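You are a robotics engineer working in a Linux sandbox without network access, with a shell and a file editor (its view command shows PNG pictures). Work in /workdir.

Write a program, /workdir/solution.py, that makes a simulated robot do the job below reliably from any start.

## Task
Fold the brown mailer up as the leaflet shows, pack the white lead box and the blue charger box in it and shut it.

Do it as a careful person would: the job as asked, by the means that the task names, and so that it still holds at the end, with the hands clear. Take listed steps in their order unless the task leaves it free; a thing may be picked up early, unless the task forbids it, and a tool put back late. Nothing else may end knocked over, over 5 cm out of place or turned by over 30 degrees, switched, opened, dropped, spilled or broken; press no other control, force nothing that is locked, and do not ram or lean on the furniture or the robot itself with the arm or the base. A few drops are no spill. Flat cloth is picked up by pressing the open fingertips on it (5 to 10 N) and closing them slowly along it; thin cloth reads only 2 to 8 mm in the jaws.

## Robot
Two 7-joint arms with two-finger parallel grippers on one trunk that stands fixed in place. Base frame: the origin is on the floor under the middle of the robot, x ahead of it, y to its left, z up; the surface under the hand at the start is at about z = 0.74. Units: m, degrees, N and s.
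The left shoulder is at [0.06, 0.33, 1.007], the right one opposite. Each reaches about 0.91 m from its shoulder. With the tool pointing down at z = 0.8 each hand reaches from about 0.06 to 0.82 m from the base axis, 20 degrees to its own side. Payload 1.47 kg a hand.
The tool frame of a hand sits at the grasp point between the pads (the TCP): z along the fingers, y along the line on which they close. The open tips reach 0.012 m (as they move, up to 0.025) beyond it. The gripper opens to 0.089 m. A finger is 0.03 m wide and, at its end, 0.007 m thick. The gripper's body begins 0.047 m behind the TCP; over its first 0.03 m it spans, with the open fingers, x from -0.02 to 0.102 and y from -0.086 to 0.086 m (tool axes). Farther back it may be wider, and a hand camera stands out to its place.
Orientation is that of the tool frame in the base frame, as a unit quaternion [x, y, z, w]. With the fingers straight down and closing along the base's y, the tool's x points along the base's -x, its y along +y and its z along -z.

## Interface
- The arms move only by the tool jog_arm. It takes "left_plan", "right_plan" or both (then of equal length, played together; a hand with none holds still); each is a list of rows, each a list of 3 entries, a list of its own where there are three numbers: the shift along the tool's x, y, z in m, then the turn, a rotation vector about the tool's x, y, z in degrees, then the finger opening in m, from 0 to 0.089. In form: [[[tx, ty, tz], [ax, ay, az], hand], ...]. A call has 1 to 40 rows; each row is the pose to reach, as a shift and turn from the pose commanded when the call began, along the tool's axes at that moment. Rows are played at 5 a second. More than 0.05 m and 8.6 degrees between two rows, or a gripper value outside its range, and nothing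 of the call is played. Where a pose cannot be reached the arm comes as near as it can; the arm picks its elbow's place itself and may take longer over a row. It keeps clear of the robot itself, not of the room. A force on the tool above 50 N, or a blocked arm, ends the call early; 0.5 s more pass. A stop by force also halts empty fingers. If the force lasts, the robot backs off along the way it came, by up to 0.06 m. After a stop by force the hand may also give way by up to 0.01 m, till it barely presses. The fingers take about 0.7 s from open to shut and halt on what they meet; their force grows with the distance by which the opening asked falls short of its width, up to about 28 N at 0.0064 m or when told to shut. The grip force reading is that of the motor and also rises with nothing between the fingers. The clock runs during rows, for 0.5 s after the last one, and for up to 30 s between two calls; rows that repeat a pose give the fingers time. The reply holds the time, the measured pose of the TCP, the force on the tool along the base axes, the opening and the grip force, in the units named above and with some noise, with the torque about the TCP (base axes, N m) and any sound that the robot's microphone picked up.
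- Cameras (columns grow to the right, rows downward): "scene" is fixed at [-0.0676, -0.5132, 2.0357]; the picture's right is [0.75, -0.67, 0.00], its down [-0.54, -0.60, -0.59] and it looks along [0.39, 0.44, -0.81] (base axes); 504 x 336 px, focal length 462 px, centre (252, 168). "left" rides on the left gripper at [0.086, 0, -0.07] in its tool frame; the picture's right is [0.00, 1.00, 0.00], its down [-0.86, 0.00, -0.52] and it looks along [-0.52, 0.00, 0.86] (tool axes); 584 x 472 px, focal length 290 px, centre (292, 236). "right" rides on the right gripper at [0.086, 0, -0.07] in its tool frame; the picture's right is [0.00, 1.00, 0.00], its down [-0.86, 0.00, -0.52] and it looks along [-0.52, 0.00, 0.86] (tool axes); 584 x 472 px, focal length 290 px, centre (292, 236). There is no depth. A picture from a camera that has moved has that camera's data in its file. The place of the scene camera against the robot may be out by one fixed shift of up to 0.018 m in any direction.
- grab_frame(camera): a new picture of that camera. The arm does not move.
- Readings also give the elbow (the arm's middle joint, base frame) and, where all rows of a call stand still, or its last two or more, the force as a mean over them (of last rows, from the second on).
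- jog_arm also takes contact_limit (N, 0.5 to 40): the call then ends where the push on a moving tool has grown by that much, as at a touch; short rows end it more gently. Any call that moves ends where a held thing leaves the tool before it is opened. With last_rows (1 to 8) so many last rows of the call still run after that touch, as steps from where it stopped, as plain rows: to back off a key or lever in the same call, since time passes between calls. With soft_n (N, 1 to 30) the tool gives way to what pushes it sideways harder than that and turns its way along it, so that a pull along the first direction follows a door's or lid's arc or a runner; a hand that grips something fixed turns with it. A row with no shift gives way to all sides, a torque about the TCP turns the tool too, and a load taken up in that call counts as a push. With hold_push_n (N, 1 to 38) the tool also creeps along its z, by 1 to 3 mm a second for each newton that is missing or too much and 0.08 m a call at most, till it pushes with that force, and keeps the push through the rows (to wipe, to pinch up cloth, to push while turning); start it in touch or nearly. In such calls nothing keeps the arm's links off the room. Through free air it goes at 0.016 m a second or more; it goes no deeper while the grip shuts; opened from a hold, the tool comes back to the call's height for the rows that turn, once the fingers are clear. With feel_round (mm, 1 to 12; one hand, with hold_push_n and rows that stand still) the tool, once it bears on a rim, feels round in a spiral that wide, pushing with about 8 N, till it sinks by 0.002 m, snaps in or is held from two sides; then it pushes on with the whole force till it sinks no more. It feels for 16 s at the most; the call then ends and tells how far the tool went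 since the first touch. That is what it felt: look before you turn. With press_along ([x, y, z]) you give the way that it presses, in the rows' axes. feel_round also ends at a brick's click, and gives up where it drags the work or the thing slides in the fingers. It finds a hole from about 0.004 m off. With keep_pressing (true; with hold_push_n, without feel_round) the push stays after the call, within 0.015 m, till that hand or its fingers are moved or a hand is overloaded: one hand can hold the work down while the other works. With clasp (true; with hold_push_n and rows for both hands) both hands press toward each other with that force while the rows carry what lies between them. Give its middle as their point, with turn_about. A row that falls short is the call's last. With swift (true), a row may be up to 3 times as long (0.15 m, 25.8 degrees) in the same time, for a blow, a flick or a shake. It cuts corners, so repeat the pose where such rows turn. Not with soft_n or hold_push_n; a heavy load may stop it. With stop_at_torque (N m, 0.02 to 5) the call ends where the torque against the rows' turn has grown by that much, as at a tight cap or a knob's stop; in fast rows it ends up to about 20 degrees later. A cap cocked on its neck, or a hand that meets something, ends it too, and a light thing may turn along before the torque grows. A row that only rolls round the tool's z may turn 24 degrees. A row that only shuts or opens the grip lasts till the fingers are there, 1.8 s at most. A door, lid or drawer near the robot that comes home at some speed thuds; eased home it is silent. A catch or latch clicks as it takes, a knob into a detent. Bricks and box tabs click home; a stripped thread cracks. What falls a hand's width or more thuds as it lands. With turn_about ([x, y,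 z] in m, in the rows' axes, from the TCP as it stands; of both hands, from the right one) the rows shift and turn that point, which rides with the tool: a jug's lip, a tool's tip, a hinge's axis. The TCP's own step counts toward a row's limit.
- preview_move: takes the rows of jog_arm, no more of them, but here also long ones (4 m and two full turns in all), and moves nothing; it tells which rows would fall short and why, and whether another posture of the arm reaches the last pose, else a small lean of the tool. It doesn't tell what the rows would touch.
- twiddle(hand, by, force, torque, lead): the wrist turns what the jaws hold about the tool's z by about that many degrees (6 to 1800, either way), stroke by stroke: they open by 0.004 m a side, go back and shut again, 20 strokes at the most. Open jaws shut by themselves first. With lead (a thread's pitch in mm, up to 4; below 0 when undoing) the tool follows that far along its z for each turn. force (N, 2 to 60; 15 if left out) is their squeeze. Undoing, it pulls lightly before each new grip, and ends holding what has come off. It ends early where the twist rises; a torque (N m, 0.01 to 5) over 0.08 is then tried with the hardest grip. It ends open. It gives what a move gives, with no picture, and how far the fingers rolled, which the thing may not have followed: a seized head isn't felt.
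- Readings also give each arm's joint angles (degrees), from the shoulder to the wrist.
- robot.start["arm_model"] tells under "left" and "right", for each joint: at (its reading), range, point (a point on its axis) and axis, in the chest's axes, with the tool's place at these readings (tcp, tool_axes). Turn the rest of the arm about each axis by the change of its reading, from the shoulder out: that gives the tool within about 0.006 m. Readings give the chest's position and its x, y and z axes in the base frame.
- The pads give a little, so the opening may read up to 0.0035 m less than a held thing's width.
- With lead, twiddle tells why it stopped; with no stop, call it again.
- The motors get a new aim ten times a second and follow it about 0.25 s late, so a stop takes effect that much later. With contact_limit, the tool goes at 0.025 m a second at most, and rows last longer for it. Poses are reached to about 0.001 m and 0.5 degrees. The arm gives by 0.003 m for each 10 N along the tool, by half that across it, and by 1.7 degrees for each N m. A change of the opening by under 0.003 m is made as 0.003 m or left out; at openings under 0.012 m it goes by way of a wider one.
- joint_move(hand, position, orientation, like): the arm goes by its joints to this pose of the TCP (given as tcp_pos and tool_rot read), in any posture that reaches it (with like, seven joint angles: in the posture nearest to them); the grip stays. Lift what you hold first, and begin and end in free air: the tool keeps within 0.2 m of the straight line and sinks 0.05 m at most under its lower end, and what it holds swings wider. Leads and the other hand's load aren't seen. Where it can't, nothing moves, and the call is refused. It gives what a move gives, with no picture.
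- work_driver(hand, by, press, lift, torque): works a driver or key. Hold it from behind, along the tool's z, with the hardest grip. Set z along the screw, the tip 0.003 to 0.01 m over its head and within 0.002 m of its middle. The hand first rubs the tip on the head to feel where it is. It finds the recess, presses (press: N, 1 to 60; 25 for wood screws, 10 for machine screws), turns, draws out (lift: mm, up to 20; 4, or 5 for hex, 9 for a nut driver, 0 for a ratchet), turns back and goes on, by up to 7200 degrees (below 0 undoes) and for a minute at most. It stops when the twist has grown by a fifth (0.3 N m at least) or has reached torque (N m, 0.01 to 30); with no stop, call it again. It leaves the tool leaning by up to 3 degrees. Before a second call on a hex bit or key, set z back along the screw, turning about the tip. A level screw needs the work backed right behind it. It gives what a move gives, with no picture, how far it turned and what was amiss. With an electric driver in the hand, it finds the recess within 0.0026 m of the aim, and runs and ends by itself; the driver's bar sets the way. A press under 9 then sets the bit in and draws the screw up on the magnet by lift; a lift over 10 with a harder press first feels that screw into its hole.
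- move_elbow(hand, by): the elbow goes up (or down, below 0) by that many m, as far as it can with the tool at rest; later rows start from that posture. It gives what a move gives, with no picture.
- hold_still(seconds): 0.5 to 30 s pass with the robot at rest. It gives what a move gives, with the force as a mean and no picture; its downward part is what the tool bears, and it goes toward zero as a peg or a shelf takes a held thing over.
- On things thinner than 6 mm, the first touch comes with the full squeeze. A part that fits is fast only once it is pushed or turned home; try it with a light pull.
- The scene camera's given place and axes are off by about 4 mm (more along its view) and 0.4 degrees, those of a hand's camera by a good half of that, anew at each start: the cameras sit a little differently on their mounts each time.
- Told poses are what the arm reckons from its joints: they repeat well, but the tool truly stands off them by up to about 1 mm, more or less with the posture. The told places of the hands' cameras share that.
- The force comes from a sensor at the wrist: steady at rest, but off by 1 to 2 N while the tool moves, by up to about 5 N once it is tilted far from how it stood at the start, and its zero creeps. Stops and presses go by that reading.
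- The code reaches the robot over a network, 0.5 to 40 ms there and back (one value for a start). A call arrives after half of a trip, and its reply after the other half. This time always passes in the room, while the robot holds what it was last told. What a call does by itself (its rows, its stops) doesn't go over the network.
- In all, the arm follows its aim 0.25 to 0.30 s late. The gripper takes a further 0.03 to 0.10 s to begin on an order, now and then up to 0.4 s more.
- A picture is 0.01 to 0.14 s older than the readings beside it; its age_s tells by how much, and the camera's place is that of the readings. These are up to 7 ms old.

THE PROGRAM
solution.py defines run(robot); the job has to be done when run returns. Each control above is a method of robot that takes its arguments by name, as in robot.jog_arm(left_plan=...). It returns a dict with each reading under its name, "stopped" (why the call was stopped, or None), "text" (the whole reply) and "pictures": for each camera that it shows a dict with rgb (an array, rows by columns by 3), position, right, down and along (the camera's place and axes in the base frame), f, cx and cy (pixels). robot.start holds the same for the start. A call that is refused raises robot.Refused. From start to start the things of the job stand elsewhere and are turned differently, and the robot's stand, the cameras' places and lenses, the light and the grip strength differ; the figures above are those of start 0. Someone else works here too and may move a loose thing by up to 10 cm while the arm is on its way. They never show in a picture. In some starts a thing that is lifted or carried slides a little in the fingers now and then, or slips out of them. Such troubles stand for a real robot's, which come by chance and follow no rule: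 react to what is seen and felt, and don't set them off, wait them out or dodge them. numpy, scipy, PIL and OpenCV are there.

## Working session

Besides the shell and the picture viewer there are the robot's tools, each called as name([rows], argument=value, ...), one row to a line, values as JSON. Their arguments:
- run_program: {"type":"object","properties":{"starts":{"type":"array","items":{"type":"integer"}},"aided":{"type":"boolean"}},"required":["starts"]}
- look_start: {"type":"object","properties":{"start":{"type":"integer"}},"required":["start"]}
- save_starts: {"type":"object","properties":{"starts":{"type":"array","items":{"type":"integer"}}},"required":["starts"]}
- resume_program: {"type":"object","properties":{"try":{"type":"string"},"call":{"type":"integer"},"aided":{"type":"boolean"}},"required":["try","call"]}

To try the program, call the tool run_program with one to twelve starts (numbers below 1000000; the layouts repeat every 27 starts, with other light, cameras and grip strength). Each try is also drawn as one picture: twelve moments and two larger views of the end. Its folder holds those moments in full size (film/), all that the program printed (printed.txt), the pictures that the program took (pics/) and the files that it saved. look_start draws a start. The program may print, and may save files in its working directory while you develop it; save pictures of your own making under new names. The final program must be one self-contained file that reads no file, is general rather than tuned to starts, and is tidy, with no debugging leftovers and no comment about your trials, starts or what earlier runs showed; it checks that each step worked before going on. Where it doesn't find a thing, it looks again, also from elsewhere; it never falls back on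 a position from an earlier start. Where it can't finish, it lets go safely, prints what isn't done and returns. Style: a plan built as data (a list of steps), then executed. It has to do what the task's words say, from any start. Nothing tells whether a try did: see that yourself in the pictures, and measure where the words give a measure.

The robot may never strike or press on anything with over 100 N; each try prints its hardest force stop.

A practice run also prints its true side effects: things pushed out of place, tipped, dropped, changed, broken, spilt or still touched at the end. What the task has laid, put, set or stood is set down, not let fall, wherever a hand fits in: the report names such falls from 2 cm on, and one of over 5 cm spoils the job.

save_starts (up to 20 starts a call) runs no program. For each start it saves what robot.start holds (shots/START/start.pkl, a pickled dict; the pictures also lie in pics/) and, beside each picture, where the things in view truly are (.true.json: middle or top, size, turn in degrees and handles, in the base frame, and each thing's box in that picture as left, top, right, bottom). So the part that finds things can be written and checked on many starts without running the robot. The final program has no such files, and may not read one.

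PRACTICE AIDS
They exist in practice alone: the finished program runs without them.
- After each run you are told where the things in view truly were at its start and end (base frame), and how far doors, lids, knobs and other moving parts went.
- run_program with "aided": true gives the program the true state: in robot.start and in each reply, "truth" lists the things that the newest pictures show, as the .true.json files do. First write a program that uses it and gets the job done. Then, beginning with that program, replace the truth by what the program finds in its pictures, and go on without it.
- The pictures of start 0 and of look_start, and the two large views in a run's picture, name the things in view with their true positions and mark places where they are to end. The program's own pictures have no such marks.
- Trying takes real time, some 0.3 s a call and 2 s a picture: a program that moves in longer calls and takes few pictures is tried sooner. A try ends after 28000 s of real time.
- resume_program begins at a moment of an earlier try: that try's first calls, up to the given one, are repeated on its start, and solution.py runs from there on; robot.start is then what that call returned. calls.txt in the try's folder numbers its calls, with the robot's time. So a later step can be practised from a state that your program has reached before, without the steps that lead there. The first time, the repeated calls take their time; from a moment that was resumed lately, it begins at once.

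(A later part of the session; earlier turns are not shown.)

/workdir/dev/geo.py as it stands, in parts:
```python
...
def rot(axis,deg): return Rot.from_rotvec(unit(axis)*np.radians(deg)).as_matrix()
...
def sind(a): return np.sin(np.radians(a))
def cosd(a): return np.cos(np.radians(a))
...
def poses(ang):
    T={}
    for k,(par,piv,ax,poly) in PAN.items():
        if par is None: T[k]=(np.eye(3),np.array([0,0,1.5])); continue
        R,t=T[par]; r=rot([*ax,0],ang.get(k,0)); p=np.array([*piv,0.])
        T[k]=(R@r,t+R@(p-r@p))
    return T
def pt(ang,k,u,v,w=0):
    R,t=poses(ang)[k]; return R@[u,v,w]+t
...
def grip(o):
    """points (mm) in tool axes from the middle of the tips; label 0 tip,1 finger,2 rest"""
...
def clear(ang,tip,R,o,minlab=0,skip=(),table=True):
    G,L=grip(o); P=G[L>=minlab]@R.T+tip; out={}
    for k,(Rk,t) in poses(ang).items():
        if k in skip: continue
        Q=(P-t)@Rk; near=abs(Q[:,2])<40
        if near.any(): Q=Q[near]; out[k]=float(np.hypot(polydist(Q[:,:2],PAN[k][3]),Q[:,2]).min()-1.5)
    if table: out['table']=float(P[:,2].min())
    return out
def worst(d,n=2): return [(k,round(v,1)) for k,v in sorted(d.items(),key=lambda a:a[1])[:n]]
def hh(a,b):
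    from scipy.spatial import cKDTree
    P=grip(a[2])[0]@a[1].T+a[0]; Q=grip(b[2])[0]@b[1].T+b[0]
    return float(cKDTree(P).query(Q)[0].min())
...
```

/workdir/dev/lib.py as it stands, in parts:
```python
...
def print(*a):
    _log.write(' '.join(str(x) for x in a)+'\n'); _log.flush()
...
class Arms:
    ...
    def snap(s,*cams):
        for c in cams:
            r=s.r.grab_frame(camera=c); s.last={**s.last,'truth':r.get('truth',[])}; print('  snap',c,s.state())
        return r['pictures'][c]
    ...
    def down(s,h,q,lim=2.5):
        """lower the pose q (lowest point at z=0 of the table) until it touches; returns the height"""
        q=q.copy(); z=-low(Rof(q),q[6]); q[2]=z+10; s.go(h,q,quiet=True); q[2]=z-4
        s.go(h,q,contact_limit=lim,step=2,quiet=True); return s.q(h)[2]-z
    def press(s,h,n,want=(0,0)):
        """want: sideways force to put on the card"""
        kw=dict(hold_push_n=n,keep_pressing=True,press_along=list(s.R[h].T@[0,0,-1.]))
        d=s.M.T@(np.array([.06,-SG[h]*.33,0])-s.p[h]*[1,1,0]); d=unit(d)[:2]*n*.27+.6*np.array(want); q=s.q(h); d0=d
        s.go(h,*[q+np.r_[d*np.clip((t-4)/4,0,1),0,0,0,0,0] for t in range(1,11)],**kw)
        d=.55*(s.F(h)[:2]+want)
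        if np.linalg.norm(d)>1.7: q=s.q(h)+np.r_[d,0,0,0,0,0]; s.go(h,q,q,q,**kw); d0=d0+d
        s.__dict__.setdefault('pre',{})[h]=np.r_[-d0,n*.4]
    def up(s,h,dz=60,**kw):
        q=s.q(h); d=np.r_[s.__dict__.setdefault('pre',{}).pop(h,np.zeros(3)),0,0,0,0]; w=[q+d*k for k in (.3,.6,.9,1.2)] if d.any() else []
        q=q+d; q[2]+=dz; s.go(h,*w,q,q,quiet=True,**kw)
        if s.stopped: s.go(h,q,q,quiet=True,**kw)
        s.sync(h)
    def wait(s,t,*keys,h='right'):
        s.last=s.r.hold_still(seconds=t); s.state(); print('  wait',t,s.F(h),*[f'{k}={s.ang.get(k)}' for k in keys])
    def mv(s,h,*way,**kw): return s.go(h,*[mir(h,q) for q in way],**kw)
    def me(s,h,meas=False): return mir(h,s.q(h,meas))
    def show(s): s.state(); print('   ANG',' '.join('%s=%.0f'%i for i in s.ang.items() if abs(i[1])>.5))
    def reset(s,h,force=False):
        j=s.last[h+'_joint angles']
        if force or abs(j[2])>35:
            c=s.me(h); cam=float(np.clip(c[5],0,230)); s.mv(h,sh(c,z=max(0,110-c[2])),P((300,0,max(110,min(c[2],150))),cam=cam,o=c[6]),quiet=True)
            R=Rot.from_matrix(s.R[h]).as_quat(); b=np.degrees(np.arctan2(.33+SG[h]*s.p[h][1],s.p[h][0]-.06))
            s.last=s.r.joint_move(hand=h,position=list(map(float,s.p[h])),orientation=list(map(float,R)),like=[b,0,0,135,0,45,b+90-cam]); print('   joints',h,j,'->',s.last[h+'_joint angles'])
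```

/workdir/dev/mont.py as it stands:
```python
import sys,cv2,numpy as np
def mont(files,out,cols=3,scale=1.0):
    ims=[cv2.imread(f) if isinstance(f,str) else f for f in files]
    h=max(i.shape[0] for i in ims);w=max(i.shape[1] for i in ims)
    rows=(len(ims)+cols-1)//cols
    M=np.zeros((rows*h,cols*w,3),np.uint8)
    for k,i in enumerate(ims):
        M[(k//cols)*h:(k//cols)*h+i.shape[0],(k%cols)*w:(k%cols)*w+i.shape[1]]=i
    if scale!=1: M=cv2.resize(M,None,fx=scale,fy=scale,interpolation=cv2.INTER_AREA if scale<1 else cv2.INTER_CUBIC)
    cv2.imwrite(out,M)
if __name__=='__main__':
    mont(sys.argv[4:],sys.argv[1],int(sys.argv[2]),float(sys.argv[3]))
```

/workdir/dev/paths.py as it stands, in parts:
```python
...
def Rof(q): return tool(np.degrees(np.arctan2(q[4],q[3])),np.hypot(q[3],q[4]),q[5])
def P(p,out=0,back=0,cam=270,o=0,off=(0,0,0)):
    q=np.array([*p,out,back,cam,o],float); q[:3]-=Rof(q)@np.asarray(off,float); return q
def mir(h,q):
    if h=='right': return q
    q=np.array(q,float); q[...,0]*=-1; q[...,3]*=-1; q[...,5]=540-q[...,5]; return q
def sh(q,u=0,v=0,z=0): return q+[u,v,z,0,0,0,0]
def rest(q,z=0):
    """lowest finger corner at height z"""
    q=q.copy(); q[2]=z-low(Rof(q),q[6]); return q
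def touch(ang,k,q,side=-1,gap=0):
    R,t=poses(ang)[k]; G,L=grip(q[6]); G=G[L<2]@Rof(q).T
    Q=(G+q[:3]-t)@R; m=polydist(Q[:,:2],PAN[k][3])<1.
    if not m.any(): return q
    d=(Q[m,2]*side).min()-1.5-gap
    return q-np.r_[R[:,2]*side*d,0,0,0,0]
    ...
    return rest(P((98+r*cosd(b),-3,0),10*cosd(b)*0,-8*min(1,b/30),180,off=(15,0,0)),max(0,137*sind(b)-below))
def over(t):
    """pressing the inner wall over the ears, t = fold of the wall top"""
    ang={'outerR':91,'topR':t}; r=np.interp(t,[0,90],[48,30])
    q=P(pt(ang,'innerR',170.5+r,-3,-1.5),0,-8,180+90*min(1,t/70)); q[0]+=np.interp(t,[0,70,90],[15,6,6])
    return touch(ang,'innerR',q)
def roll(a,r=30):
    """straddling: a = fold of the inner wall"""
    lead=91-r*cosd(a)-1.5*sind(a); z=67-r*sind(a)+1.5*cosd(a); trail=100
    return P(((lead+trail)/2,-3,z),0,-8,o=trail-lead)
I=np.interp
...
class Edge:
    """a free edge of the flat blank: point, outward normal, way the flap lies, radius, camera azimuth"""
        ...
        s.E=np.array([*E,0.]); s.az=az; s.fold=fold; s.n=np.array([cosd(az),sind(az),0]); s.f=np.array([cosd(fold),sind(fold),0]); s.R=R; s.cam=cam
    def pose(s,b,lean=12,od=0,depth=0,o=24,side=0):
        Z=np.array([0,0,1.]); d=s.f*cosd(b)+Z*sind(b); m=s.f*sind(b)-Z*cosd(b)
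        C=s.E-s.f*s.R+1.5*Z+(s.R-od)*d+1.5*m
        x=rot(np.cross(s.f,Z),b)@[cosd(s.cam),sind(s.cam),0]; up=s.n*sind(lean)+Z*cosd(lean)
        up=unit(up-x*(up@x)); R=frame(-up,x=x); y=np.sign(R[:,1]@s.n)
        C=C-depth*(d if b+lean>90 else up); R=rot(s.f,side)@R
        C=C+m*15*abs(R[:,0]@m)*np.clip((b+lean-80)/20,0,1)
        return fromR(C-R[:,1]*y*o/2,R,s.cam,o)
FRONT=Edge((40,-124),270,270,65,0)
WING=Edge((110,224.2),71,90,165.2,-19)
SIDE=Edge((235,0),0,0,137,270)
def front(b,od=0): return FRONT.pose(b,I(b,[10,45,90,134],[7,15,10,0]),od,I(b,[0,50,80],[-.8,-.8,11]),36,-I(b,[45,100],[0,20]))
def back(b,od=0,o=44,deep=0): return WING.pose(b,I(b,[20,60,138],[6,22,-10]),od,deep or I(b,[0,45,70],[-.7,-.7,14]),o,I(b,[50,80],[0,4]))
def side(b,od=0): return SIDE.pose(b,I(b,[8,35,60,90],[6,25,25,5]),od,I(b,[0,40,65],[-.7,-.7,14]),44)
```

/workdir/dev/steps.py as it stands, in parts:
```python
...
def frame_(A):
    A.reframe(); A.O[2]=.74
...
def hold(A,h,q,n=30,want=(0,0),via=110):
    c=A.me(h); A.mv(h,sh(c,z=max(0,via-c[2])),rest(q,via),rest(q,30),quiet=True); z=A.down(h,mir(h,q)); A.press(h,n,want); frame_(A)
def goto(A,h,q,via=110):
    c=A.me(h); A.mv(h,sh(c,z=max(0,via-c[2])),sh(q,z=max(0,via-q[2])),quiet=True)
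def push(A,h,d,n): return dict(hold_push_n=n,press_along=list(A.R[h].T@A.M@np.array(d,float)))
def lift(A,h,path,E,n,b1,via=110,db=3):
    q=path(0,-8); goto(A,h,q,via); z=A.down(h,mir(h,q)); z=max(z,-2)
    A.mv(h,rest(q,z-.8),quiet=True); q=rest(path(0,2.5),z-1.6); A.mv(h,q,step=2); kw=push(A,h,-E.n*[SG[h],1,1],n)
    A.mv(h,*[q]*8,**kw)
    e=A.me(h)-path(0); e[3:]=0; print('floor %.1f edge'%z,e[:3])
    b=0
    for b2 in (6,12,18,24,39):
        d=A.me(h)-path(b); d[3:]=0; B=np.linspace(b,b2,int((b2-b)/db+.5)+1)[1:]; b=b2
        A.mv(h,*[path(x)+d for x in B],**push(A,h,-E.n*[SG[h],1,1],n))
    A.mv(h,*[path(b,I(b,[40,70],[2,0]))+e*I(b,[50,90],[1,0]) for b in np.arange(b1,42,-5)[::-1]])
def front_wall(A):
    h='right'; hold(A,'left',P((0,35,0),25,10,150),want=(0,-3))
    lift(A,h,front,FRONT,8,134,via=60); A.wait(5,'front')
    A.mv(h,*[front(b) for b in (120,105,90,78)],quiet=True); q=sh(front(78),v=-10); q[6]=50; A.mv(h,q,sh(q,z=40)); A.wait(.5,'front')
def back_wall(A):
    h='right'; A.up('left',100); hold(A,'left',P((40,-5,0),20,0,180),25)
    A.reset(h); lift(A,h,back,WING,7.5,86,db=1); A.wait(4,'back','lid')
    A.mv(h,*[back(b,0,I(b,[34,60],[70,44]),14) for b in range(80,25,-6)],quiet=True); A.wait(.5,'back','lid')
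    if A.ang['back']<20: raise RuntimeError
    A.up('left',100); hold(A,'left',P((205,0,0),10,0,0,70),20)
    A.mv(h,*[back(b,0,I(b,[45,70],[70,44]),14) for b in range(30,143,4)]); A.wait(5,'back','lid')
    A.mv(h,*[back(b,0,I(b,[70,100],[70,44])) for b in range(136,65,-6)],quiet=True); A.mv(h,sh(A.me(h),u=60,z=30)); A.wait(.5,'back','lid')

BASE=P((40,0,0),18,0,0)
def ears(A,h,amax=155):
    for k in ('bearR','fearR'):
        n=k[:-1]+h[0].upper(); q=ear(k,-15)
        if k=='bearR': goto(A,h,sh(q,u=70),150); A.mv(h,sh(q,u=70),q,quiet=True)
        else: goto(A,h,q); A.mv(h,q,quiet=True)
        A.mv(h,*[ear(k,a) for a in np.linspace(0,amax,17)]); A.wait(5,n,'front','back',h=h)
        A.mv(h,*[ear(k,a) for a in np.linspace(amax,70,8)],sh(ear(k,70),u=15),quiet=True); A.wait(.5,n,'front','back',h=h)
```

```bash
cd /workdir/dev; python3 - <<'E'
s=open('paths.py').read()
s=s.replace("def touch(ang,k,q,side=-1,gap=0):\n    R,t=poses(ang)[k]; G,L=grip(q[6]); G=G[L<2]@Rof(q).T\n","def touch(ang,k,q,side=-1,gap=0,which=0):\n    R,t=poses(ang)[k]; G,L=grip(q[6]); G=G[(L<2)&(G[:,1]*Rof(q)[0,1]*which>=0)]@Rof(q).T\n")
s=s.replace("def over(t):","def over_old(t):").replace("def roll(a,r=30):","def roll_old(a,r=30):")
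s=s.replace("def side(b,od=0): return SIDE.pose(b,I(b,[8,35,60,90],[6,25,25,5]),od,I(b,[0,40,65],[-.7,-.7,14]),44)","def side(b,od=0): return SIDE.pose(b,I(b,[8,35,60,90],[6,25,25,8]),od,I(b,[0,40,65],[-.7,-.7,14]),44,I(b,[45,80],[0,8]))")
s+='''def flap(b,t): return {'outerR':b,'topR':t/2,'innerR':t/2}
def over(t,b=92):
    """the outer finger bends the inner wall over; t = fold of both top creases"""
    ang=flap(b,t); q=P(pt(ang,'innerR',221,0,-1.5),I(t,[0,120],[8,12]),-8,270,44,off=(0,-22-I(t,[0,90,120],[0,3,6]),0))
    return touch(ang,'innerR',q,which=1)
def roll(b,t,r=33):
    """the inner finger on the inner wall, the outer one beside the outer wall"""
    ang=flap(b,t); C=pt(ang,'innerR',170.5+r,0,-1.5); lean=I(b+t,[120,185],[15,0])
    o=np.clip(100.5-C[0]+I(t,[100,150],[12,0]),10,52) if b>89 else 52
    q=P(C,lean,-8,270,o,off=(0,o/2+I(b+t,[120,180,200],[6,3,0]),0))
    return touch(ang,'innerR',q,which=-1) if t<165 else q
'''
open('paths.py','w').write(s)
E
cat > /tmp/t.py <<'E'
import sys; sys.path.insert(0,'/workdir/dev')
from paths import *
def G(q): return (q[:3],Rof(q),q[6])
W={'front':91,'back':91,'lid':4,'fearR':90,'bearR':90,'fearL':90,'bearL':90}
H1=mir('left',P((95,0,53),10,-8,0,12)); print(worst(clear(W,*G(H1)),5))
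print(worst(clear({**W,'front':66,'back':64},*G(mir('left',P((95,0,70),10,0,0,64)))),5))
for b in (0,30,60,90):
    q=side(b); print('side',b,q.round(),worst(clear({**W,'outerR':b},*G(q)),3),round(hh(G(q),G(H1))))
for t in (0,30,60,90,120):
    q=over(t); print('over',t,q.round(),worst(clear({**W,**flap(92,t)},*G(q)),3),round(hh(G(q),G(H1))))
for b,t in ((55,70),(75,80),(91,90),(91,110),(91,130),(91,150),(91,170),(90,180)):
    q=roll(b,t); print('roll',b,t,q.round(),worst(clear({**W,**flap(b,t)},*G(q)),4),round(hh(G(q),G(H1))))
E
python3 /tmp/t.py
```

```text
[('fearL', -1.4), ('bearL', -1.3), ('wingL', 4.7), ('lid', 10.7), ('tuck', 25.4)]
[('bearL', -1.1), ('fearL', -0.9), ('wingL', 36.9), ('lid', 39.6), ('tuck', 58.4)]
side 0 [213.   0.   3.   6.  -0. 270.  44.] [('innerR', -0.7), ('table', 0.1), ('topR', 14.0)] 221
side 30 [197.   0.  77.  21.  -0. 270.  44.] [('innerR', -0.3), ('wingR', 42.4), ('topR', 48.8)] 212
side 60 [143.  -1. 119.  25.  -3. 271.  44.] [('innerR', -0.1), ('wingR', 36.0), ('lid', 46.3)] 169
side 90 [ 78.  -0. 128.   8.  -8. 271.  44.] [('innerR', -0.0), ('tuck', 2.8), ('lid', 34.7)] 79
over 0 [ 74.  -0. 128.   8.  -8. 270.  44.] [('innerR', 0.0), ('tuck', 1.2), ('lid', 34.5)] 75
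over 30 [ 47.  -0. 122.   9.  -8. 270.  44.] [('tuck', -0.1), ('innerR', -0.0), ('lid', 31.6)] 49
over 60 [ 26.  -0. 104.  10.  -8. 270.  44.] [('innerR', -0.0), ('tuck', 1.5), ('lid', 26.6)] 26
over 90 [ 15.  -0.  79.  11.  -8. 270.  44.] [('innerR', -0.0), ('tuck', 3.7), ('lid', 4.3)] 16
over 120 [ 18.  -0.  52.  12.  -8. 270.  44.] [('innerR', 0.0), ('lid', 6.2), ('tuck', 7.4)] 31
roll 55 70 [150.   1.  83.  14.  -8. 270.  52.] [('innerR', 0.0), ('topR', 26.2), ('outerR', 32.7), ('wingR', 32.9)] 151
roll 75 80 [114.   0.  85.   7.  -8. 270.  52.] [('innerR', 0.0), ('lid', 24.1), ('fearR', 24.5), ('wingR', 24.8)] 105
roll 91 90 [ 88.   0.  74.   1.  -8. 270.  52.] [('innerR', -0.0), ('tuck', 3.7), ('lid', 4.0), ('wingR', 8.3)] 72
roll 91 110 [ 84.  -0.  62.   0.  -8. 270.  50.] [('innerR', -0.0), ('lid', 4.8), ('wingR', 4.8), ('tuck', 5.6)] 72
roll 91 130 [ 84.  -0.  50.   0.  -8. 270.  41.] [('innerR', 0.0), ('outerR', 5.8), ('lid', 5.9), ('wingR', 5.9)] 80
roll 91 150 [ 86.  -0.  41.   0.  -8. 270.  28.] [('innerR', 0.0), ('outerR', 1.0), ('topR', 1.5), ('fearR', 3.0)] 93
roll 91 170 [ 92.  -0.  35.   0.  -8. 270.  17.] [('innerR', -0.5), ('outerR', 1.4), ('topR', 2.0), ('fearR', 3.6)] 103
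roll 90 180 [ 95.  -0.  34.   0.  -8. 270.  11.] [('innerR', -0.0), ('topR', 0.0), ('outerR', 1.0), ('fearR', 3.7)] 106
```

```bash
cd /workdir/dev; sed -i 's/I(t,\[0,120\],\[8,12\]),-8,270/I(t,[0,120],[8,12]),-13,270/; s/q=P(C,lean,-8,270,o/q=P(C,lean,-13,270,o/; s/44,I(b,\[45,80\],\[0,8\]))/44,I(b,[45,80],[0,13]))/' paths.py
cat >> steps.py <<'E'
def pin(A,h):
    q=P((96,0,70),10,0,0,64); goto(A,h,q,130); A.mv(h,sh(q,z=12),quiet=True); A.mv(h,sh(q,z=-10),contact_limit=1.5,step=2)
    z0=A.me(h)[2]
    A.mv(h,*[P((96,0,I(t,[0,.5,1],[z0-3,z0-9,52])),10,-8*t,0,64-52*t) for t in np.linspace(0,1,16)]); A.show()
    A.press(h,20); A.snap('scene',h); A.show(); frame_(A)
def side_wall(A,h):
    n=h[0].upper(); K=['outer'+n,'top'+n,'inner'+n,'fear'+n,'bear'+n]
    lift(A,h,side,SIDE,5,90,db=1.5)
    for t in (0,40,80): A.mv(h,*[over(x) for x in np.arange(t+8,t+41,8)])
    A.wait(5,*K,h=h)
    A.mv(h,*[over(t,I(t,[60,110],[55,92])) for t in range(110,39,-10)],sh(over(40,55),u=20,z=40)); A.wait(1,*K,h=h)
E
cat > ex.py <<'E'
from steps import *
def run(robot):
    A=Arms(robot); A.snap('scene')
    frame_(A); A.pre={'left':np.array([-5,-6,10.])}
    A.mv('right',sh(A.me('right'),u=20,z=90)); A.reset('right')
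    A.up('left',110); A.mv('left',P((200,0,130),cam=0),quiet=True); hold(A,'right',BASE,via=130); A.snap('scene')
    ears(A,'left'); A.show()
    A.mv('left',sh(A.me('left'),u=20,z=90)); A.up('right',130); A.mv('right',P((220,0,130),cam=0)); A.snap('scene'); frame_(A)
    A.reset('left'); pin(A,'left'); A.reset('right'); side_wall(A,'right')
E
tail -1 ../runs/039_start0/calls.txt
```

```text
82 188.9 s hold_still
```

resume_program(try="039_start0", call=82, aided=true)

```text
start 0: the program ran to its end; ended at 326 s after 55 calls; force stops 0; side effects: mailer left front ear is still touched; mailer left back ear is still touched; picture: runs/040_start0/film.png
truly, at the start (base frame, m): brown mailer middle [0.494, 0.072, 0.741], turned -79.0 degrees; white lead box middle [0.563, 0.469, 0.749], turned 119.0 degrees; brown mailer inside top [0.498, 0.073, 0.743], turned -79.0 degrees; blue charger box middle [0.595, -0.254, 0.751], turned 138.0 degrees; brown mailer left inner wall middle [0.455, 0.27, 0.741], turned to 0.0 degrees (shut 90.0, open 0.0); brown mailer left wall top middle [0.461, 0.236, 0.741], turned to 0.0 degrees (shut 90.0, open 0.0); brown mailer left outer wall middle [0.468, 0.2, 0.741], turned to -0.0 degrees (shut 90.0, open 0.0); brown mailer left back ear middle [0.559, 0.208, 0.741], turned to 0.0 degrees (shut 90.0, open 0.0); brown mailer left front ear middle [0.382, 0.173, 0.741], turned to -0.0 degrees (shut 90.0, open 0.0); brown mailer left lid wing middle [0.651, 0.216, 0.741], turned to 0.0 degrees (shut 90.0, open 0.0); brown mailer back wall middle [0.584, 0.09, 0.741], turned to -0.0 degrees (shut 90.0, open 0.0); brown mailer front wall middle [0.404, 0.054, 0.741], turned to 0.0 degrees (shut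 90.0, open 0.0); brown mailer lid middle [0.672, 0.107, 0.741], turned to -0.0 degrees (shut 90.0, open 0.0); brown mailer tuck flap middle [0.756, 0.124, 0.741], turned to -0.0 degrees (shut 90.0, open 0.0); brown mailer right back ear middle [0.606, -0.03, 0.741], turned to 0.0 degrees (shut 90.0, open 0.0); brown mailer right outer wall middle [0.519, -0.057, 0.741], turned to -0.0 degrees (shut 90.0, open 0.0)
truly, at the end (base frame, m): brown mailer middle [0.422, 0.012, 0.741], turned -89.0 degrees; white lead box middle [0.563, 0.469, 0.749], turned 119.0 degrees; brown mailer inside top [0.426, 0.012, 0.743], turned -89.0 degrees; blue charger box middle [0.595, -0.254, 0.751], turned 138.0 degrees; brown mailer left front ear middle [0.388, 0.107, 0.772], turned to 86.6 degrees (shut 90.0, open 0.0); brown mailer left back ear middle [0.457, 0.11, 0.776], turned to 83.8 degrees (shut 90.0, open 0.0); brown mailer left outer wall middle [0.419, 0.143, 0.742], turned to 0.5 degrees (shut 90.0, open 0.0); brown mailer left lid wing middle [0.49, 0.124, 0.864], turned to 0.0 degrees (shut 90.0, open 0.0); brown mailer left wall top middle [0.418, 0.178, 0.742], turned to -0.0 degrees (shut 90.0, open 0.0); brown mailer right lid wing middle [0.495, -0.098, 0.864], turned to 1.4 degrees (shut 90.0, open 0.0); brown mailer front wall middle [0.364, 0.01, 0.774], turned to 92.3 degrees (shut 90.0, open 0.0); brown mailer left inner wall middle [0.417, 0.214, 0.742], turned to 0.0 degrees (shut 90.0, open 0.0); brown mailer back wall middle [0.485, 0.013, 0.774], turned to 83.2 degrees (shut 90.0, open 0.0); brown mailer lid middle [0.493, 0.013, 0.863], turned to 3.0 degrees (shut 90.0, open 0.0); brown mailer right back ear middle [0.461, -0.085, 0.776], turned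 to 83.8 degrees (shut 90.0, open 0.0); brown mailer right front ear middle [0.393, -0.086, 0.772], turned to 85.9 degrees (shut 90.0, open 0.0)
truly, parts that move: brown mailer left inner wall turns from 90 (shut) to 0 (open) degrees: 0 at the start, 0 to 0.1 on the way, 0 at the end; brown mailer left wall top turns from 90 (shut) to 0 (open) degrees: 0 at the start, -0.1 to 0 on the way, -0 at the end; brown mailer left outer wall turns from 90 (shut) to 0 (open) degrees: -0 at the start, -0 to 0.5 on the way, 0.5 at the end; brown mailer left back ear turns from 90 (shut) to 0 (open) degrees: 0 at the start, -0.8 to 144.9 on the way, 83.8 at the end; brown mailer left front ear turns from 90 (shut) to 0 (open) degrees: -0 at the start, -0 to 148.9 on the way, 86.6 at the end; brown mailer left lid wing turns from 90 (shut) to 0 (open) degrees: 0 at the start, 0 to 0 on the way, 0 at the end; brown mailer back wall turns from 90 (shut) to 0 (open) degrees: -0 at the start, -0 to 83.2 on the way, 83.2 at the end; brown mailer front wall turns from 90 (shut) to 0 (open) degrees: 0 at the start, 0 to 92.3 on the way, 92.3 at the end
```

```bash
cd /workdir; dev/L | cut -c1-220
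```

```text
/workdir/runs/040_start0/
  snap scene fearR=86 front=69 back=64 bearR=84 lid=4 MOVED [ -5. 431.] 0 tilt0
frame [0.431, 0.005, 0.741] -90.0
t190  r[161.6 -34.2 121.7] e[1.6 0.1 0.7] F[-0.1 -0.5  0.4] o0 j[-94, 28, 117, -141] |l F[ 1. -2. 30.]   
   joints right [-94.5, 28.2, 117.3, 145.9, -21.9, 46.0, -140.9] -> [5.8, -11.6, -0.2, 143.6, -0.2, 48.3, -134.1]
t213  r[40.1  0.1  7.2] e[-4.7  6.5 -0.6] F[-3.1 -2.1 29.1] o0 j[7, 18, 28, 100]    MOVED [-6. -7.] 1 tilt0
t214  r[40.1  0.1  7. ] e[ 1.7  1.1 -0.1] F[ 0.3 -1.6 29.3] o0 j[8, 18, 27, 100]    MOVED [-6. -7.] 1 tilt0
frame [0.424, 0.011, 0.741] -89.0
  snap scene 
t227  l[-62.7  35.4  24.2] e[-0.1  0.4  1.3] F[-0.2 -0.3  0.5] o0 j[5, 26, 40, -165] |r F[-0. -1. 29.]   bearL=145
  wait 5 [-0.7 -0.3 -0.2] bearL=144.0 front=68.7 back=65.2
  wait 0.5 [ 0.3  0.5 -0.3] bearL=84.0 front=68.7 back=65.1
t245  l[-63.8 -31.1  34.6] e[0.4 0.6 1. ] F[-0.3  0.7  0.4] o0 j[-40, 17, 71, -132] |r F[-0. -1. 29.]   fearL=149
  wait 5 [-0.1  0.5  0.1] fearL=148.7 front=69.5 back=65.1
  wait 0.5 [ 0.   0.3 -0.4] fearL=86.8 front=69.2 back=65.1
   ANG fearR=86 front=69 back=65 bearR=84 fearL=87 bearL=84 lid=3 wingR=1
t256  l[-158.9  -35.1  119.8] e[ 0.6  1.6 -0.8] F[ 0.2 -0.  -0.4] o0 j[-99, 32, 120, -138] |r F[-0. -1. 29.]   
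t260  r[218.1   1.1 130.3] e[-1.9  1.1  0.3] F[ 0.1 -0.1  0.3] o0 j[-1, -10, 20, 104]   
  snap scene 
frame [0.424, 0.011, 0.741] -89.0
   joints left [-98.9, 31.9, 119.7, 149.1, -25.1, 46.3, -138.1] -> [8.0, -14.4, -4.9, 146.6, -1.5, 47.8, -134.7]
t278  l[-95.9   0.3  68.6] e[0.1 0.3 8.6] F[-0.1 -0.3  0.1] o64 j[-2, 2, 31, 108] touch  
t282  l[-96.2   0.7  53.2] e[-0.2  0.7  1.2] F[-0.5  1.3  2. ] o9 j[-1, 1, 32, 110]   front=90 back=75
   ANG fearR=86 front=90 back=75 bearR=84 fearL=87 bearL=84 lid=3 wingR=1
t284  l[-95.4  -0.3  47.4] e[ 3.4  4.3 -4.6] F[ 1.1 -0.3 18. ] o13 j[-1, 2, 32, 110]   front=92 back=83 MOVED [-0. -2.] 1 tilt0
  snap scene  MOVED [-0. -2.] 1 tilt0
  snap left  MOVED [-0. -2.] 1 tilt0
   ANG fearR=86 front=92 back=83 bearR=84 fearL=87 bearL=85 lid=3 wingR=1
frame [0.422, 0.011, 0.742] -88.0
t298  r[213.2  -0.1   2.9] e[ 2.6 -0.1  1.5] F[ 3.6 -1.3  5.8] o43 j[7, 9, 10, -174] |l F[-0. -1. 21.]   
t300  r[210.6   0.1   2.9] e[-0.1  0.1  1.5] F[ 2.3 -1.1  5.9] o43 j[7, 9, 10, -174] |l F[-0. -1. 21.]   
floor 0.1 edge [-2.6  0.1 -0.1]
t302  r[209.5  -1.   15.1] e[-0.5 -1.1 -2.1] F[4.  0.1 0.3] o43 j[7, 6, 11, -174] |l F[-1. -0. 19.]   innerR=3 topR=3 outerR=2 MOVED [-1.  0.] -1 tilt0
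t303  r[206.6  -0.9  30.8] e[-0.9  0.1  0.4] F[ 3.6 -0.6  0.8] o43 j[-19, 4, 35, -176] |l F[-1. -1. 19.]   innerR=7 topR=7 outerR=5 MOVED [-1.  0.] -1 tilt0
t305  r[202.1  -0.7  46.5] e[-1.3  0.2  0.3] F[ 3.9 -1.2  0.9] o43 j[-69, 8, 84, -176] |l F[-1. -1. 19.]   innerR=10 topR=10 outerR=8 MOVED [-1.  0.] -1 tilt0
t306  r[196.7  -0.4  61.9] e[-0.9  0.2  0.4] F[ 0.2 -0.5  0.6] o42 j[-83, 13, 96, -176] |l F[-1. -2. 19.]   innerR=0 topR=0 outerR=0 MOVED [-1.  0.] -1 tilt0
t309  r[160.   -0.   96.9] e[-19.5   0.4   1.5] F[ 0.1 -0.3  0.5] o42 j[-87, 21, 102, -173] |l F[-0. -2. 19.]    MOVED [-1.  0.] -1 tilt0
t311  r[ 77.6  -1.3 127.7] e[-0.1 -0.6  0.3] F[ 0.4 -0.2  0.5] o42 j[-96, 11, 131, -134] |l F[-0. -1. 19.]    MOVED [-1.  0.] -1 tilt0
t313  r[ 39.7   0.3 118.5] e[-0.1  0.8  0.5] F[ 0.2 -0.4  0.3] o42 j[-89, 4, 129, -136] |l F[-1. -2. 19.]    MOVED [-1.  0.] -1 tilt0
t314  r[17.3 -0.7 87.9] e[-0.2 -0.2 -0.8] F[ 0.1 -0.7  0.3] o42 j[-87, -6, 130, -150] |l F[-1. -2. 19.]    MOVED [-1.  0.] -1 tilt0
t316  r[17.3 -1.3 52.6] e[ 0.2 -0.6 -0.2] F[ 0.1 -0.6  0.4] o42 j[-98, -12, 143, -162] |l F[-1. -1. 19.]    MOVED [-1.  0.] -1 tilt0
  wait 5 [ 0.2 -0.6  0.2] outerR=0.5 topR=0.1 innerR=0.3 fearR=85.9 bearR=83.8
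t324  r[132.7  -0.5 157.2] e[-0.6 -0.1  1. ] F[-0.  -0.6  0.3] o42 j[-104, 24, 133, -135] |l F[-2. -2. 19.]    MOVED [-1.  0.] -1 tilt0
  wait 1 [ 0.2 -0.7  0.4] outerR=0.5 topR=0.1 innerR=0.3 fearR=85.9 bearR=83.8
```

```bash
cd /workdir; ls runs/040_start0/pics | tail -8; grep -n "grab\|27[0-9]\.\|28[0-9]\." runs/040_start0/calls.txt | tail -14 | tr '\n' ';'; python3 dev/mont.py dev/m.png 2 1 $(ls runs/040_start0/pics/*.png | tail -2)
```

```text
126_scene.json
126_scene.png
145_scene.json
145_scene.png
154_scene.json
154_scene.png
155_left.json
155_left.png
12:12 22.1 s grab_frame;32:32 64.5 s grab_frame;64:64 138.4 s grab_frame;70:70 148.1 s grab_frame;83:83 188.9 s grab_frame;94:94 214.0 s grab_frame;110:110 260.4 s grab_frame;113:113 274.4 s jog_arm;114:114 275.4 s jog_arm;115:115 277.8 s jog_arm;116:116 281.6 s jog_arm;117:117 284.2 s jog_arm;118:118 284.2 s grab_frame;119:119 284.2 s grab_frame;
```

View /workdir/dev/m.png

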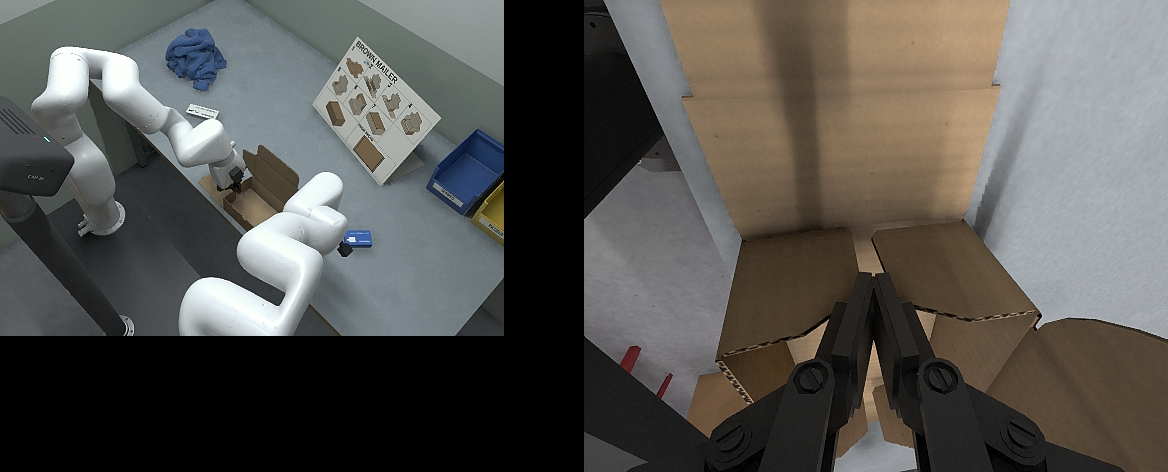

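```bash
cd /workdir/dev; python3 - <<'E'
s=open('paths.py').read()
s=s.replace("def pose(s,b,lean=12,od=0,depth=0,o=24,side=0):","def pose(s,b,lean=12,od=0,depth=0,o=24,side=0,yaw=0):")
s=s.replace("""        C=C-depth*(d if b+lean>90 else up); R=rot(s.f,side)@R
        C=C+m*15*abs(R[:,0]@m)*np.clip((b+lean-80)/20,0,1)
""","""        R=rot(R[:,1]*y,side)@R; R=rot(Z,yaw)@R
        C=C-depth*(d if b+lean>90 else up)+s.n*15*abs(sind(yaw))
        C=C+m*15*abs(R[:,0]@m)*np.clip((b+lean-80)/20,0,1)
""")
s=s.replace("""FRONT=Edge(""","""    def walk(s,b,way):
        '''roll, yaw and depth that step the pad down past the edge'''
        h=s.R*sind(min(b,90)); roll=I(h,[0,10,13,26],[0,15,15,0]); t=15*np.tan(np.radians(roll))
        return way*roll,way*I(h,[10,13,20,30],[4,-4,-4,0]),-.7+(t if h<13 else 8-t)
FRONT=Edge(""")
i=s.index("def front(b,od=0)"); j=s.index("def flap(")
s=s[:i]+'''def front(b,od=0):
    r,y,d=FRONT.walk(b,-1); return FRONT.pose(b,I(b,[12,35,60,90,134],[7,20,20,10,0]),od,d+I(b,[45,80],[0,4]),36,r-I(b,[45,100],[0,20]),y)
def back(b,od=0,o=44,deep=0):
    r,y,d=WING.walk(b,1); return WING.pose(b,I(b,[5,20,60,138],[6,10,22,-10]),od,deep or d+I(b,[40,65],[0,7]),o,r+I(b,[50,80],[0,4]),y)
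def side(b,od=0):
    r,y,d=SIDE.walk(b,1); return SIDE.pose(b,I(b,[6,22,55,90],[6,35,30,8]),od,d+I(b,[22,40,70,90],[0,14,14,7]),44,r+I(b,[45,80],[0,13]),y)
'''+s[j:]
open('paths.py','w').write(s)
s=open('steps.py').read()
i=s.index("def lift(A,"); j=s.index("def front_wall")
s=s[:i]+'''def lift(A,h,path,E,n,b0,b1,via=110):
    q=path(0,-8); goto(A,h,q,via); z=A.down(h,mir(h,q)); z=max(z,-2)
    A.mv(h,rest(q,z-.5),quiet=True); q=rest(path(0,2.5),z-1.2); A.mv(h,q,step=2); kw=push(A,h,-E.n*[SG[h],1,1],n)
    A.mv(h,*[q]*8,**kw)
    e=A.me(h)-path(0); e[3:]=0; print('floor %.1f edge'%z,e[:3])
    B=lambda H:np.degrees(np.arcsin(np.array(H)/E.R)); b=0
    for part in (B(np.r_[1:11]),B([10.6,11.2,11.8,12.4,13]),B(np.r_[14.5:27:1.5]),np.linspace(B(28),b0,12)):
        d=A.me(h)-path(b); d[3:]=0; d[2]=e[2]; b=part[-1]
        A.mv(h,*[path(x)+d for x in part],**push(A,h,-E.n*[SG[h],1,1],n))
    d=A.me(h)-path(b); d[3:]=0
    A.mv(h,*[path(b)+d*I(b,[b0,b0+30],[1,0]) for b in np.arange(b1,b0+1,-4)[::-1]])
'''+s[j:]
s=s.replace("lift(A,h,front,FRONT,8,134,via=60)","lift(A,h,front,FRONT,7,40,134,via=60)").replace("lift(A,h,back,WING,7.5,86,db=1)","lift(A,h,back,WING,5.5,35,86)").replace("lift(A,h,side,SIDE,5,90,db=1.5)","lift(A,h,side,SIDE,4,22,90)")
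i=s.index("def pin("); j=s.index("def side_wall")
s=s[:i]+'''def earpin(w,L=42):
    hgt=62.5-(L-32.7)*.63; return 59-L*sind(w)+hgt*cosd(w),1.5+hgt*sind(w)+L*cosd(w)
def pin(A,h):
    def pose(w,dz=0): v,z=earpin(w); return P((97,0,z+dz),I(w,[65,90],[0,8]),-I(w,[78,90],[0,8]),0,min(89,2*v-7))
    q=pose(65); goto(A,h,q,130); A.mv(h,sh(q,z=8),quiet=True); A.mv(h,sh(q,z=-2),step=2)
    for w in range(65,90,5): A.mv(h,pose(w+2.5,-2),pose(w+5,-2)); A.show()
    A.press(h,20); A.snap('scene',h); A.show(); frame_(A)
'''+s[j:]
open('steps.py','w').write(s)
E
cat > /tmp/t.py <<'E'
import sys; sys.path.insert(0,'/workdir/dev')
from paths import *
def G(q): return (q[:3],Rof(q),q[6])
for n,f,E,k in (('front',front,FRONT,'front'),('back',back,WING,'back'),('side',side,SIDE,'outerR')):
  for h in (0,5,10,11.5,13,20,26,40):
    b=np.degrees(np.arcsin(h/E.R)); q=f(b); R=Rof(q); y=np.sign(R[:,1]@E.n); K=[q[:3]+R@[s*15,y*q[6]/2,0] for s in (1,-1)]
    print(n,h,q.round(),[k_.round(1) for k_ in K],worst(clear({k:b},*G(q)),2))
E
python3 /tmp/t.py | sed 's/array//g' | cut -c1-170
cat > ex.py <<'E'
from steps import *
def run(robot):
    A=Arms(robot); A.snap('scene')
    frame_(A); pin(A,'left'); A.reset('right'); side_wall(A,'right')
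E
```

```text
front 0 [  41. -107.    3.   -0.   -7.   -4.   36.] [([  55. , -126.2,    0.7]), ([  25. , -124.1,    0.7])] [('front', -0.7), ('table', -0.0)]
front 5 [  41. -107.    6.    7.   -7.   -4.   36.] [([  54.9, -125.6,    1.8]), ([  25.1, -124. ,    5.7])] [('front', -0.7), ('table', 1.1)]
front 10 [  41. -106.    9.   15.   -8.   -3.   36.] [([  54.5, -124.6,    2.9]), ([  25.5, -123.6,   10.6])] [('front', -0.5), ('table', 2.1)]
front 11.5 [  40. -105.   10.   15.   -7.    1.   36.] [([  54.5, -122.4,    4.4]), ([  25.5, -123.3,   12.1])] [('front', -1.1), ('table', 3.6)]
front 13 [  39. -106.   12.   15.   -6.    5.   36.] [([  54.4, -122.2,    5.9]), ([  25.6, -125.1,   13.6])] [('front', -1.1), ('table', 5.2)]
front 20 [  39. -104.   18.    8.  -10.    5.   36.] [([  54.8, -120. ,   12.9]), ([  25.2, -122.7,   16.5])] [('front', -0.8), ('table', 11.8)]
front 26 [  40. -100.   23.    0.  -14.    2.   36.] [([  55. , -117.5,   19. ]), ([  25. , -118.3,   19. ])] [('front', -0.5), ('table', 17.6)]
front 40 [ 40. -92.  40.   0. -20.  -0.  36.] [([  55. , -108.7,   33.5]), ([  25. , -108.7,   33.5])] [('front', 0.1), ('table', 31.4)]
back 0 [105. 204.   3.   2.   6. -15.  44.] [([124.9, 221.4,   0.7]), ([ 95.9, 229.1,   0.7])] [('wingR', -0.7), ('table', 0.1)]
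back 5 [105. 204.   6.   9.   4. -15.  44.] [([124.6, 221. ,   1.6]), ([ 96. , 229.1,   5.8])] [('wingR', -0.7), ('table', 1.0)]
back 10 [105. 204.   9.  17.   2. -16.  44.] [([124. , 220.6,   2.6]), ([ 96.4, 228.8,  10.8])] [('wingR', -1.5), ('table', 1.9)]
back 11.5 [103. 203.  11.  17.   0. -20.  44.] [([123.3, 218.5,   4. ]), ([ 96.3, 228.7,  12.4])] [('wingR', -1.4), ('lid', 3.3)]
back 13 [102. 204.  12.  17.  -1. -24.  44.] [([123.2, 218.5,   5.5]), ([ 97.1, 230.5,  14. ])] [('wingR', -1.5), ('lid', 3.0)]
back 20 [102. 203.  17.  11.   2. -23.  44.] [([123.5, 217.7,  12.2]), ([ 96.4, 229.6,  17. ])] [('wingR', -1.1), ('lid', 2.0)]
back 26 [102. 202.  21.   5.   6. -20.  44.] [([123.5, 216.8,  18. ]), ([ 95.5, 227.3,  19.6])] [('wingR', -1.0), ('lid', 1.7)]
back 40 [102. 198.  36.   7.   7. -18.  44.] [([123.3, 214.1,  31.7]), ([ 94.9, 223.6,  34. ])] [('wingR', -0.9), ('lid', 6.5)]
side 0 [214.  -2.   3.   6.   0. 274.  44.] [([237.2, -15. ,   0.7]), ([235.1,  15. ,   0.7])] [('innerR', -0.7), ('table', 0.1)]
side 5 [214.  -2.   6.   6.  -7. 274.  44.] [([236.7, -14.8,   1.8]), ([235. ,  14.8,   5.7])] [('innerR', -0.7), ('table', 1.2)]
side 10 [214.  -2.   9.   7. -15. 273.  44.] [([236. , -14.5,   2.8]), ([234.8,  14.5,  10.6])] [('innerR', -1.4), ('table', 2.2)]
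side 11.5 [212.   0.  11.   6. -15. 269.  44.] [([233.9, -14.5,   4.3]), ([234.7,  14.5,  12.1])] [('innerR', -1.3), ('table', 3.7)]
side 13 [213.   2.  12.   5. -15. 265.  44.] [([233.8, -14.4,   5.9]), ([236.6,  14.4,  13.6])] [('innerR', -1.3), ('table', 5.3)]
side 20 [212.   2.  19.  10.  -8. 265.  44.] [([232.5, -14.8,  12.8]), ([235.2,  14.8,  16.4])] [('innerR', -1.0), ('table', 11.8)]
side 26 [210.   1.  25.  15.  -0. 268.  44.] [([230.9, -15. ,  19. ]), ([231.7,  15. ,  19. ])] [('innerR', -0.8), ('table', 17.4)]
side 40 [206.   0.  43.  26.  -0. 270.  44.] [([226.3, -15. ,  33.5]), ([226.3,  15. ,  33.5])] [('innerR', -0.3), ('table', 30.9)]
```

```bash
cd /workdir/dev; python3 - <<'E'
s=open('paths.py').read()
s=s.replace("I(b,[12,35,60,90,134],[7,20,20,10,0])","I(b,[0,9,60,90,134],[7,20,20,10,0])")
s=s.replace("def back(b,od=0,o=44,deep=0)","def back(b,od=0,o=66,deep=0)").replace("I(b,[5,20,60,138],[6,10,22,-10])","I(b,[0,3.3,25,60,138],[5,12,12,22,-10])")
s=s.replace("I(b,[6,22,55,90],[6,35,30,8])","I(b,[0,4.2,22,55,90],[6,19,35,30,8])")
s=s.replace("roll=I(h,[0,10,13,26],[0,15,15,0])","roll=I(h,[0,10,13,26],[0,13,13,0])").replace("(t if h<13 else 8-t)","(t if h<13 else 6.93-t)")
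open('paths.py','w').write(s)
s=open('steps.py').read()
s=s.replace("I(b,[34,60],[70,44])","66").replace("I(b,[45,70],[70,44])","66").replace("I(b,[70,100],[70,44])","66")
open('steps.py','w').write(s)
E
python3 /tmp/t.py | sed 's/array//g' | cut -c1-170 | grep " 1[013]"
```

```text
front 10 [  41. -107.   14.   12.  -20.   -2.   36.] [([  54.7, -123.4,    4.2]), ([  25.3, -123.7,   10.6])] [('front', -0.5), ('table', 2.2)]
front 11.5 [  40. -105.   15.   13.  -20.    2.   36.] [([  54.6, -121.1,    5.8]), ([  25.4, -123.4,   12.1])] [('front', -0.7), ('table', 3.7)]
front 13 [  39. -106.   17.   15.  -19.    6.   36.] [([  54.5, -120.9,    7.3]), ([  25.5, -125.3,   13.6])] [('front', -0.4), ('table', 5.2)]
back 10 [102. 193.  14.  17.   8. -16.  66.] [([124. , 220. ,   3.7]), ([ 96.2, 228.9,  10.9])] [('wingR', -0.6), ('table', 2.5)]
back 11.5 [ 99. 193.  16.  17.   7. -20.  66.] [([123.3, 218. ,   5.2]), ([ 96.2, 228.8,  12.4])] [('wingR', -1.1), ('table', 3.9)]
back 13 [ 98. 194.  17.  18.   5. -24.  66.] [([123.2, 218. ,   6.6]), ([ 97. , 230.6,  14. ])] [('wingR', -0.6), ('table', 5.4)]
back 20 [ 98. 193.  22.  12.   8. -23.  66.] [([123.4, 217.2,  13.3]), ([ 96.3, 229.4,  17.6])] [('wingR', -0.3), ('lid', 7.6)]
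back 26 [ 99. 191.  27.   7.  10. -20.  66.] [([123.5, 216.4,  19.2]), ([ 95.4, 226.9,  20.7])] [('wingR', 0.0), ('lid', 6.8)]
back 40 [ 99. 188.  41.   8.  10. -18.  66.] [([123.3, 213.8,  32.8]), ([ 95. , 223.3,  35.2])] [('wingR', 0.0), ('lid', 6.5)]
side 5 [214.  -1.   9.  13.  -6. 273.  44.] [([236.5, -14.9,   2.4]), ([235.1,  14.9,   5.7])] [('innerR', -0.6), ('table', 1.1)]
side 10 [214.  -1.  15.  20. -12. 272.  44.] [([234.8, -14.7,   4.2]), ([235. ,  14.7,  10.6])] [('innerR', -0.5), ('table', 2.3)]
side 11.5 [213.   0.  16.  19. -13. 268.  44.] [([232.6, -14.6,   5.7]), ([234.8,  14.6,  12.1])] [('innerR', -0.9), ('table', 3.7)]
side 13 [214.   1.  18.  19. -15. 264.  44.] [([232.4, -14.5,   7.2]), ([236.8,  14.5,  13.6])] [('innerR', -0.5), ('table', 5.2)]
```

resume_program(try="040_start0", call=112, aided=true)

```text
start 0: the program ran to its end; ended at 334 s after 30 calls; force stops 0; side effects: mailer left back ear is still touched; mailer left front ear is still touched; picture: runs/041_start0/film.png
truly, at the start (base frame, m): brown mailer middle [0.494, 0.072, 0.741], turned -79.0 degrees; white lead box middle [0.563, 0.469, 0.749], turned 119.0 degrees; brown mailer inside top [0.498, 0.073, 0.743], turned -79.0 degrees; blue charger box middle [0.595, -0.254, 0.751], turned 138.0 degrees; brown mailer left inner wall middle [0.455, 0.27, 0.741], turned to 0.0 degrees (shut 90.0, open 0.0); brown mailer left wall top middle [0.461, 0.236, 0.741], turned to 0.0 degrees (shut 90.0, open 0.0); brown mailer left outer wall middle [0.468, 0.2, 0.741], turned to -0.0 degrees (shut 90.0, open 0.0); brown mailer left back ear middle [0.559, 0.208, 0.741], turned to 0.0 degrees (shut 90.0, open 0.0); brown mailer left front ear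 middle [0.382, 0.173, 0.741], turned to -0.0 degrees (shut 90.0, open 0.0); brown mailer left lid wing middle [0.651, 0.216, 0.741], turned to 0.0 degrees (shut 90.0, open 0.0); brown mailer back wall middle [0.584, 0.09, 0.741], turned to -0.0 degrees (shut 90.0, open 0.0); brown mailer front wall middle [0.404, 0.054, 0.741], turned to 0.0 degrees (shut 90.0, open 0.0); brown mailer lid middle [0.672, 0.107, 0.741], turned to -0.0 degrees (shut 90.0, open 0.0); brown mailer tuck flap middle [0.756, 0.124, 0.741], turned to -0.0 degrees (shut 90.0, open 0.0); brown mailer right back ear middle [0.606, -0.03, 0.741], turned to 0.0 degrees (shut 90.0, open 0.0); brown mailer right outer wall middle [0.519, -0.057, 0.741], turned to -0.0 degrees (shut 90.0, open 0.0)
truly, at the end (base frame, m): brown mailer middle [0.424, 0.012, 0.742], turned -89.0 degrees; white lead box middle [0.563, 0.469, 0.749], turned 119.0 degrees; brown mailer inside top [0.428, 0.012, 0.743], turned -89.0 degrees; blue charger box middle [0.595, -0.254, 0.751], turned 138.0 degrees; brown mailer left front ear middle [0.391, 0.109, 0.772], turned to 83.9 degrees (shut 90.0, open 0.0); brown mailer left back ear middle [0.454, 0.11, 0.772], turned to 84.3 degrees (shut 90.0, open 0.0); brown mailer left outer wall middle [0.422, 0.143, 0.742], turned to 0.0 degrees (shut 90.0, open 0.0); brown mailer left lid wing middle [0.473, 0.124, 0.864], turned to -0.1 degrees (shut 90.0, open 0.0); brown mailer right lid wing middle [0.476, -0.098, 0.864], turned to 1.4 degrees (shut 90.0, open 0.0); brown mailer left wall top middle [0.421, 0.179, 0.742], turned to -0.0 degrees (shut 90.0, open 0.0); brown mailer left inner wall middle [0.421, 0.214, 0.742], turned to 0.0 degrees (shut 90.0, open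 0.0); brown mailer front wall middle [0.366, 0.011, 0.774], turned to 92.3 degrees (shut 90.0, open 0.0); brown mailer back wall middle [0.481, 0.013, 0.774], turned to 92.3 degrees (shut 90.0, open 0.0); brown mailer lid middle [0.475, 0.013, 0.864], turned to 2.7 degrees (shut 90.0, open 0.0); brown mailer tuck flap middle [0.468, 0.013, 0.95], turned to 0.0 degrees (shut 90.0, open 0.0); brown mailer right front ear middle [0.394, -0.085, 0.772], turned to 85.9 degrees (shut 90.0, open 0.0)
truly, parts that move: brown mailer left inner wall turns from 90 (shut) to 0 (open) degrees: 0 at the start, 0 to 0 on the way, 0 at the end; brown mailer left wall top turns from 90 (shut) to 0 (open) degrees: 0 at the start, 0 to 0 on the way, -0 at the end; brown mailer left outer wall turns from 90 (shut) to 0 (open) degrees: -0 at the start, -0 to 0.3 on the way, 0 at the end; brown mailer left back ear turns from 90 (shut) to 0 (open) degrees: 0 at the start, -0.7 to 147.1 on the way, 84.3 at the end; brown mailer left front ear turns from 90 (shut) to 0 (open) degrees: -0 at the start, -0 to 148.5 on the way, 83.9 at the end; brown mailer left lid wing turns from 90 (shut) to 0 (open) degrees: 0 at the start, -0.1 to 0 on the way, -0.1 at the end; brown mailer back wall turns from 90 (shut) to 0 (open) degrees: -0 at the start, -0 to 92.3 on the way, 92.3 at the end; brown mailer front wall turns from 90 (shut) to 0 (open) degrees: 0 at the start, 0 to 92.3 on the way, 92.3 at the end
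```

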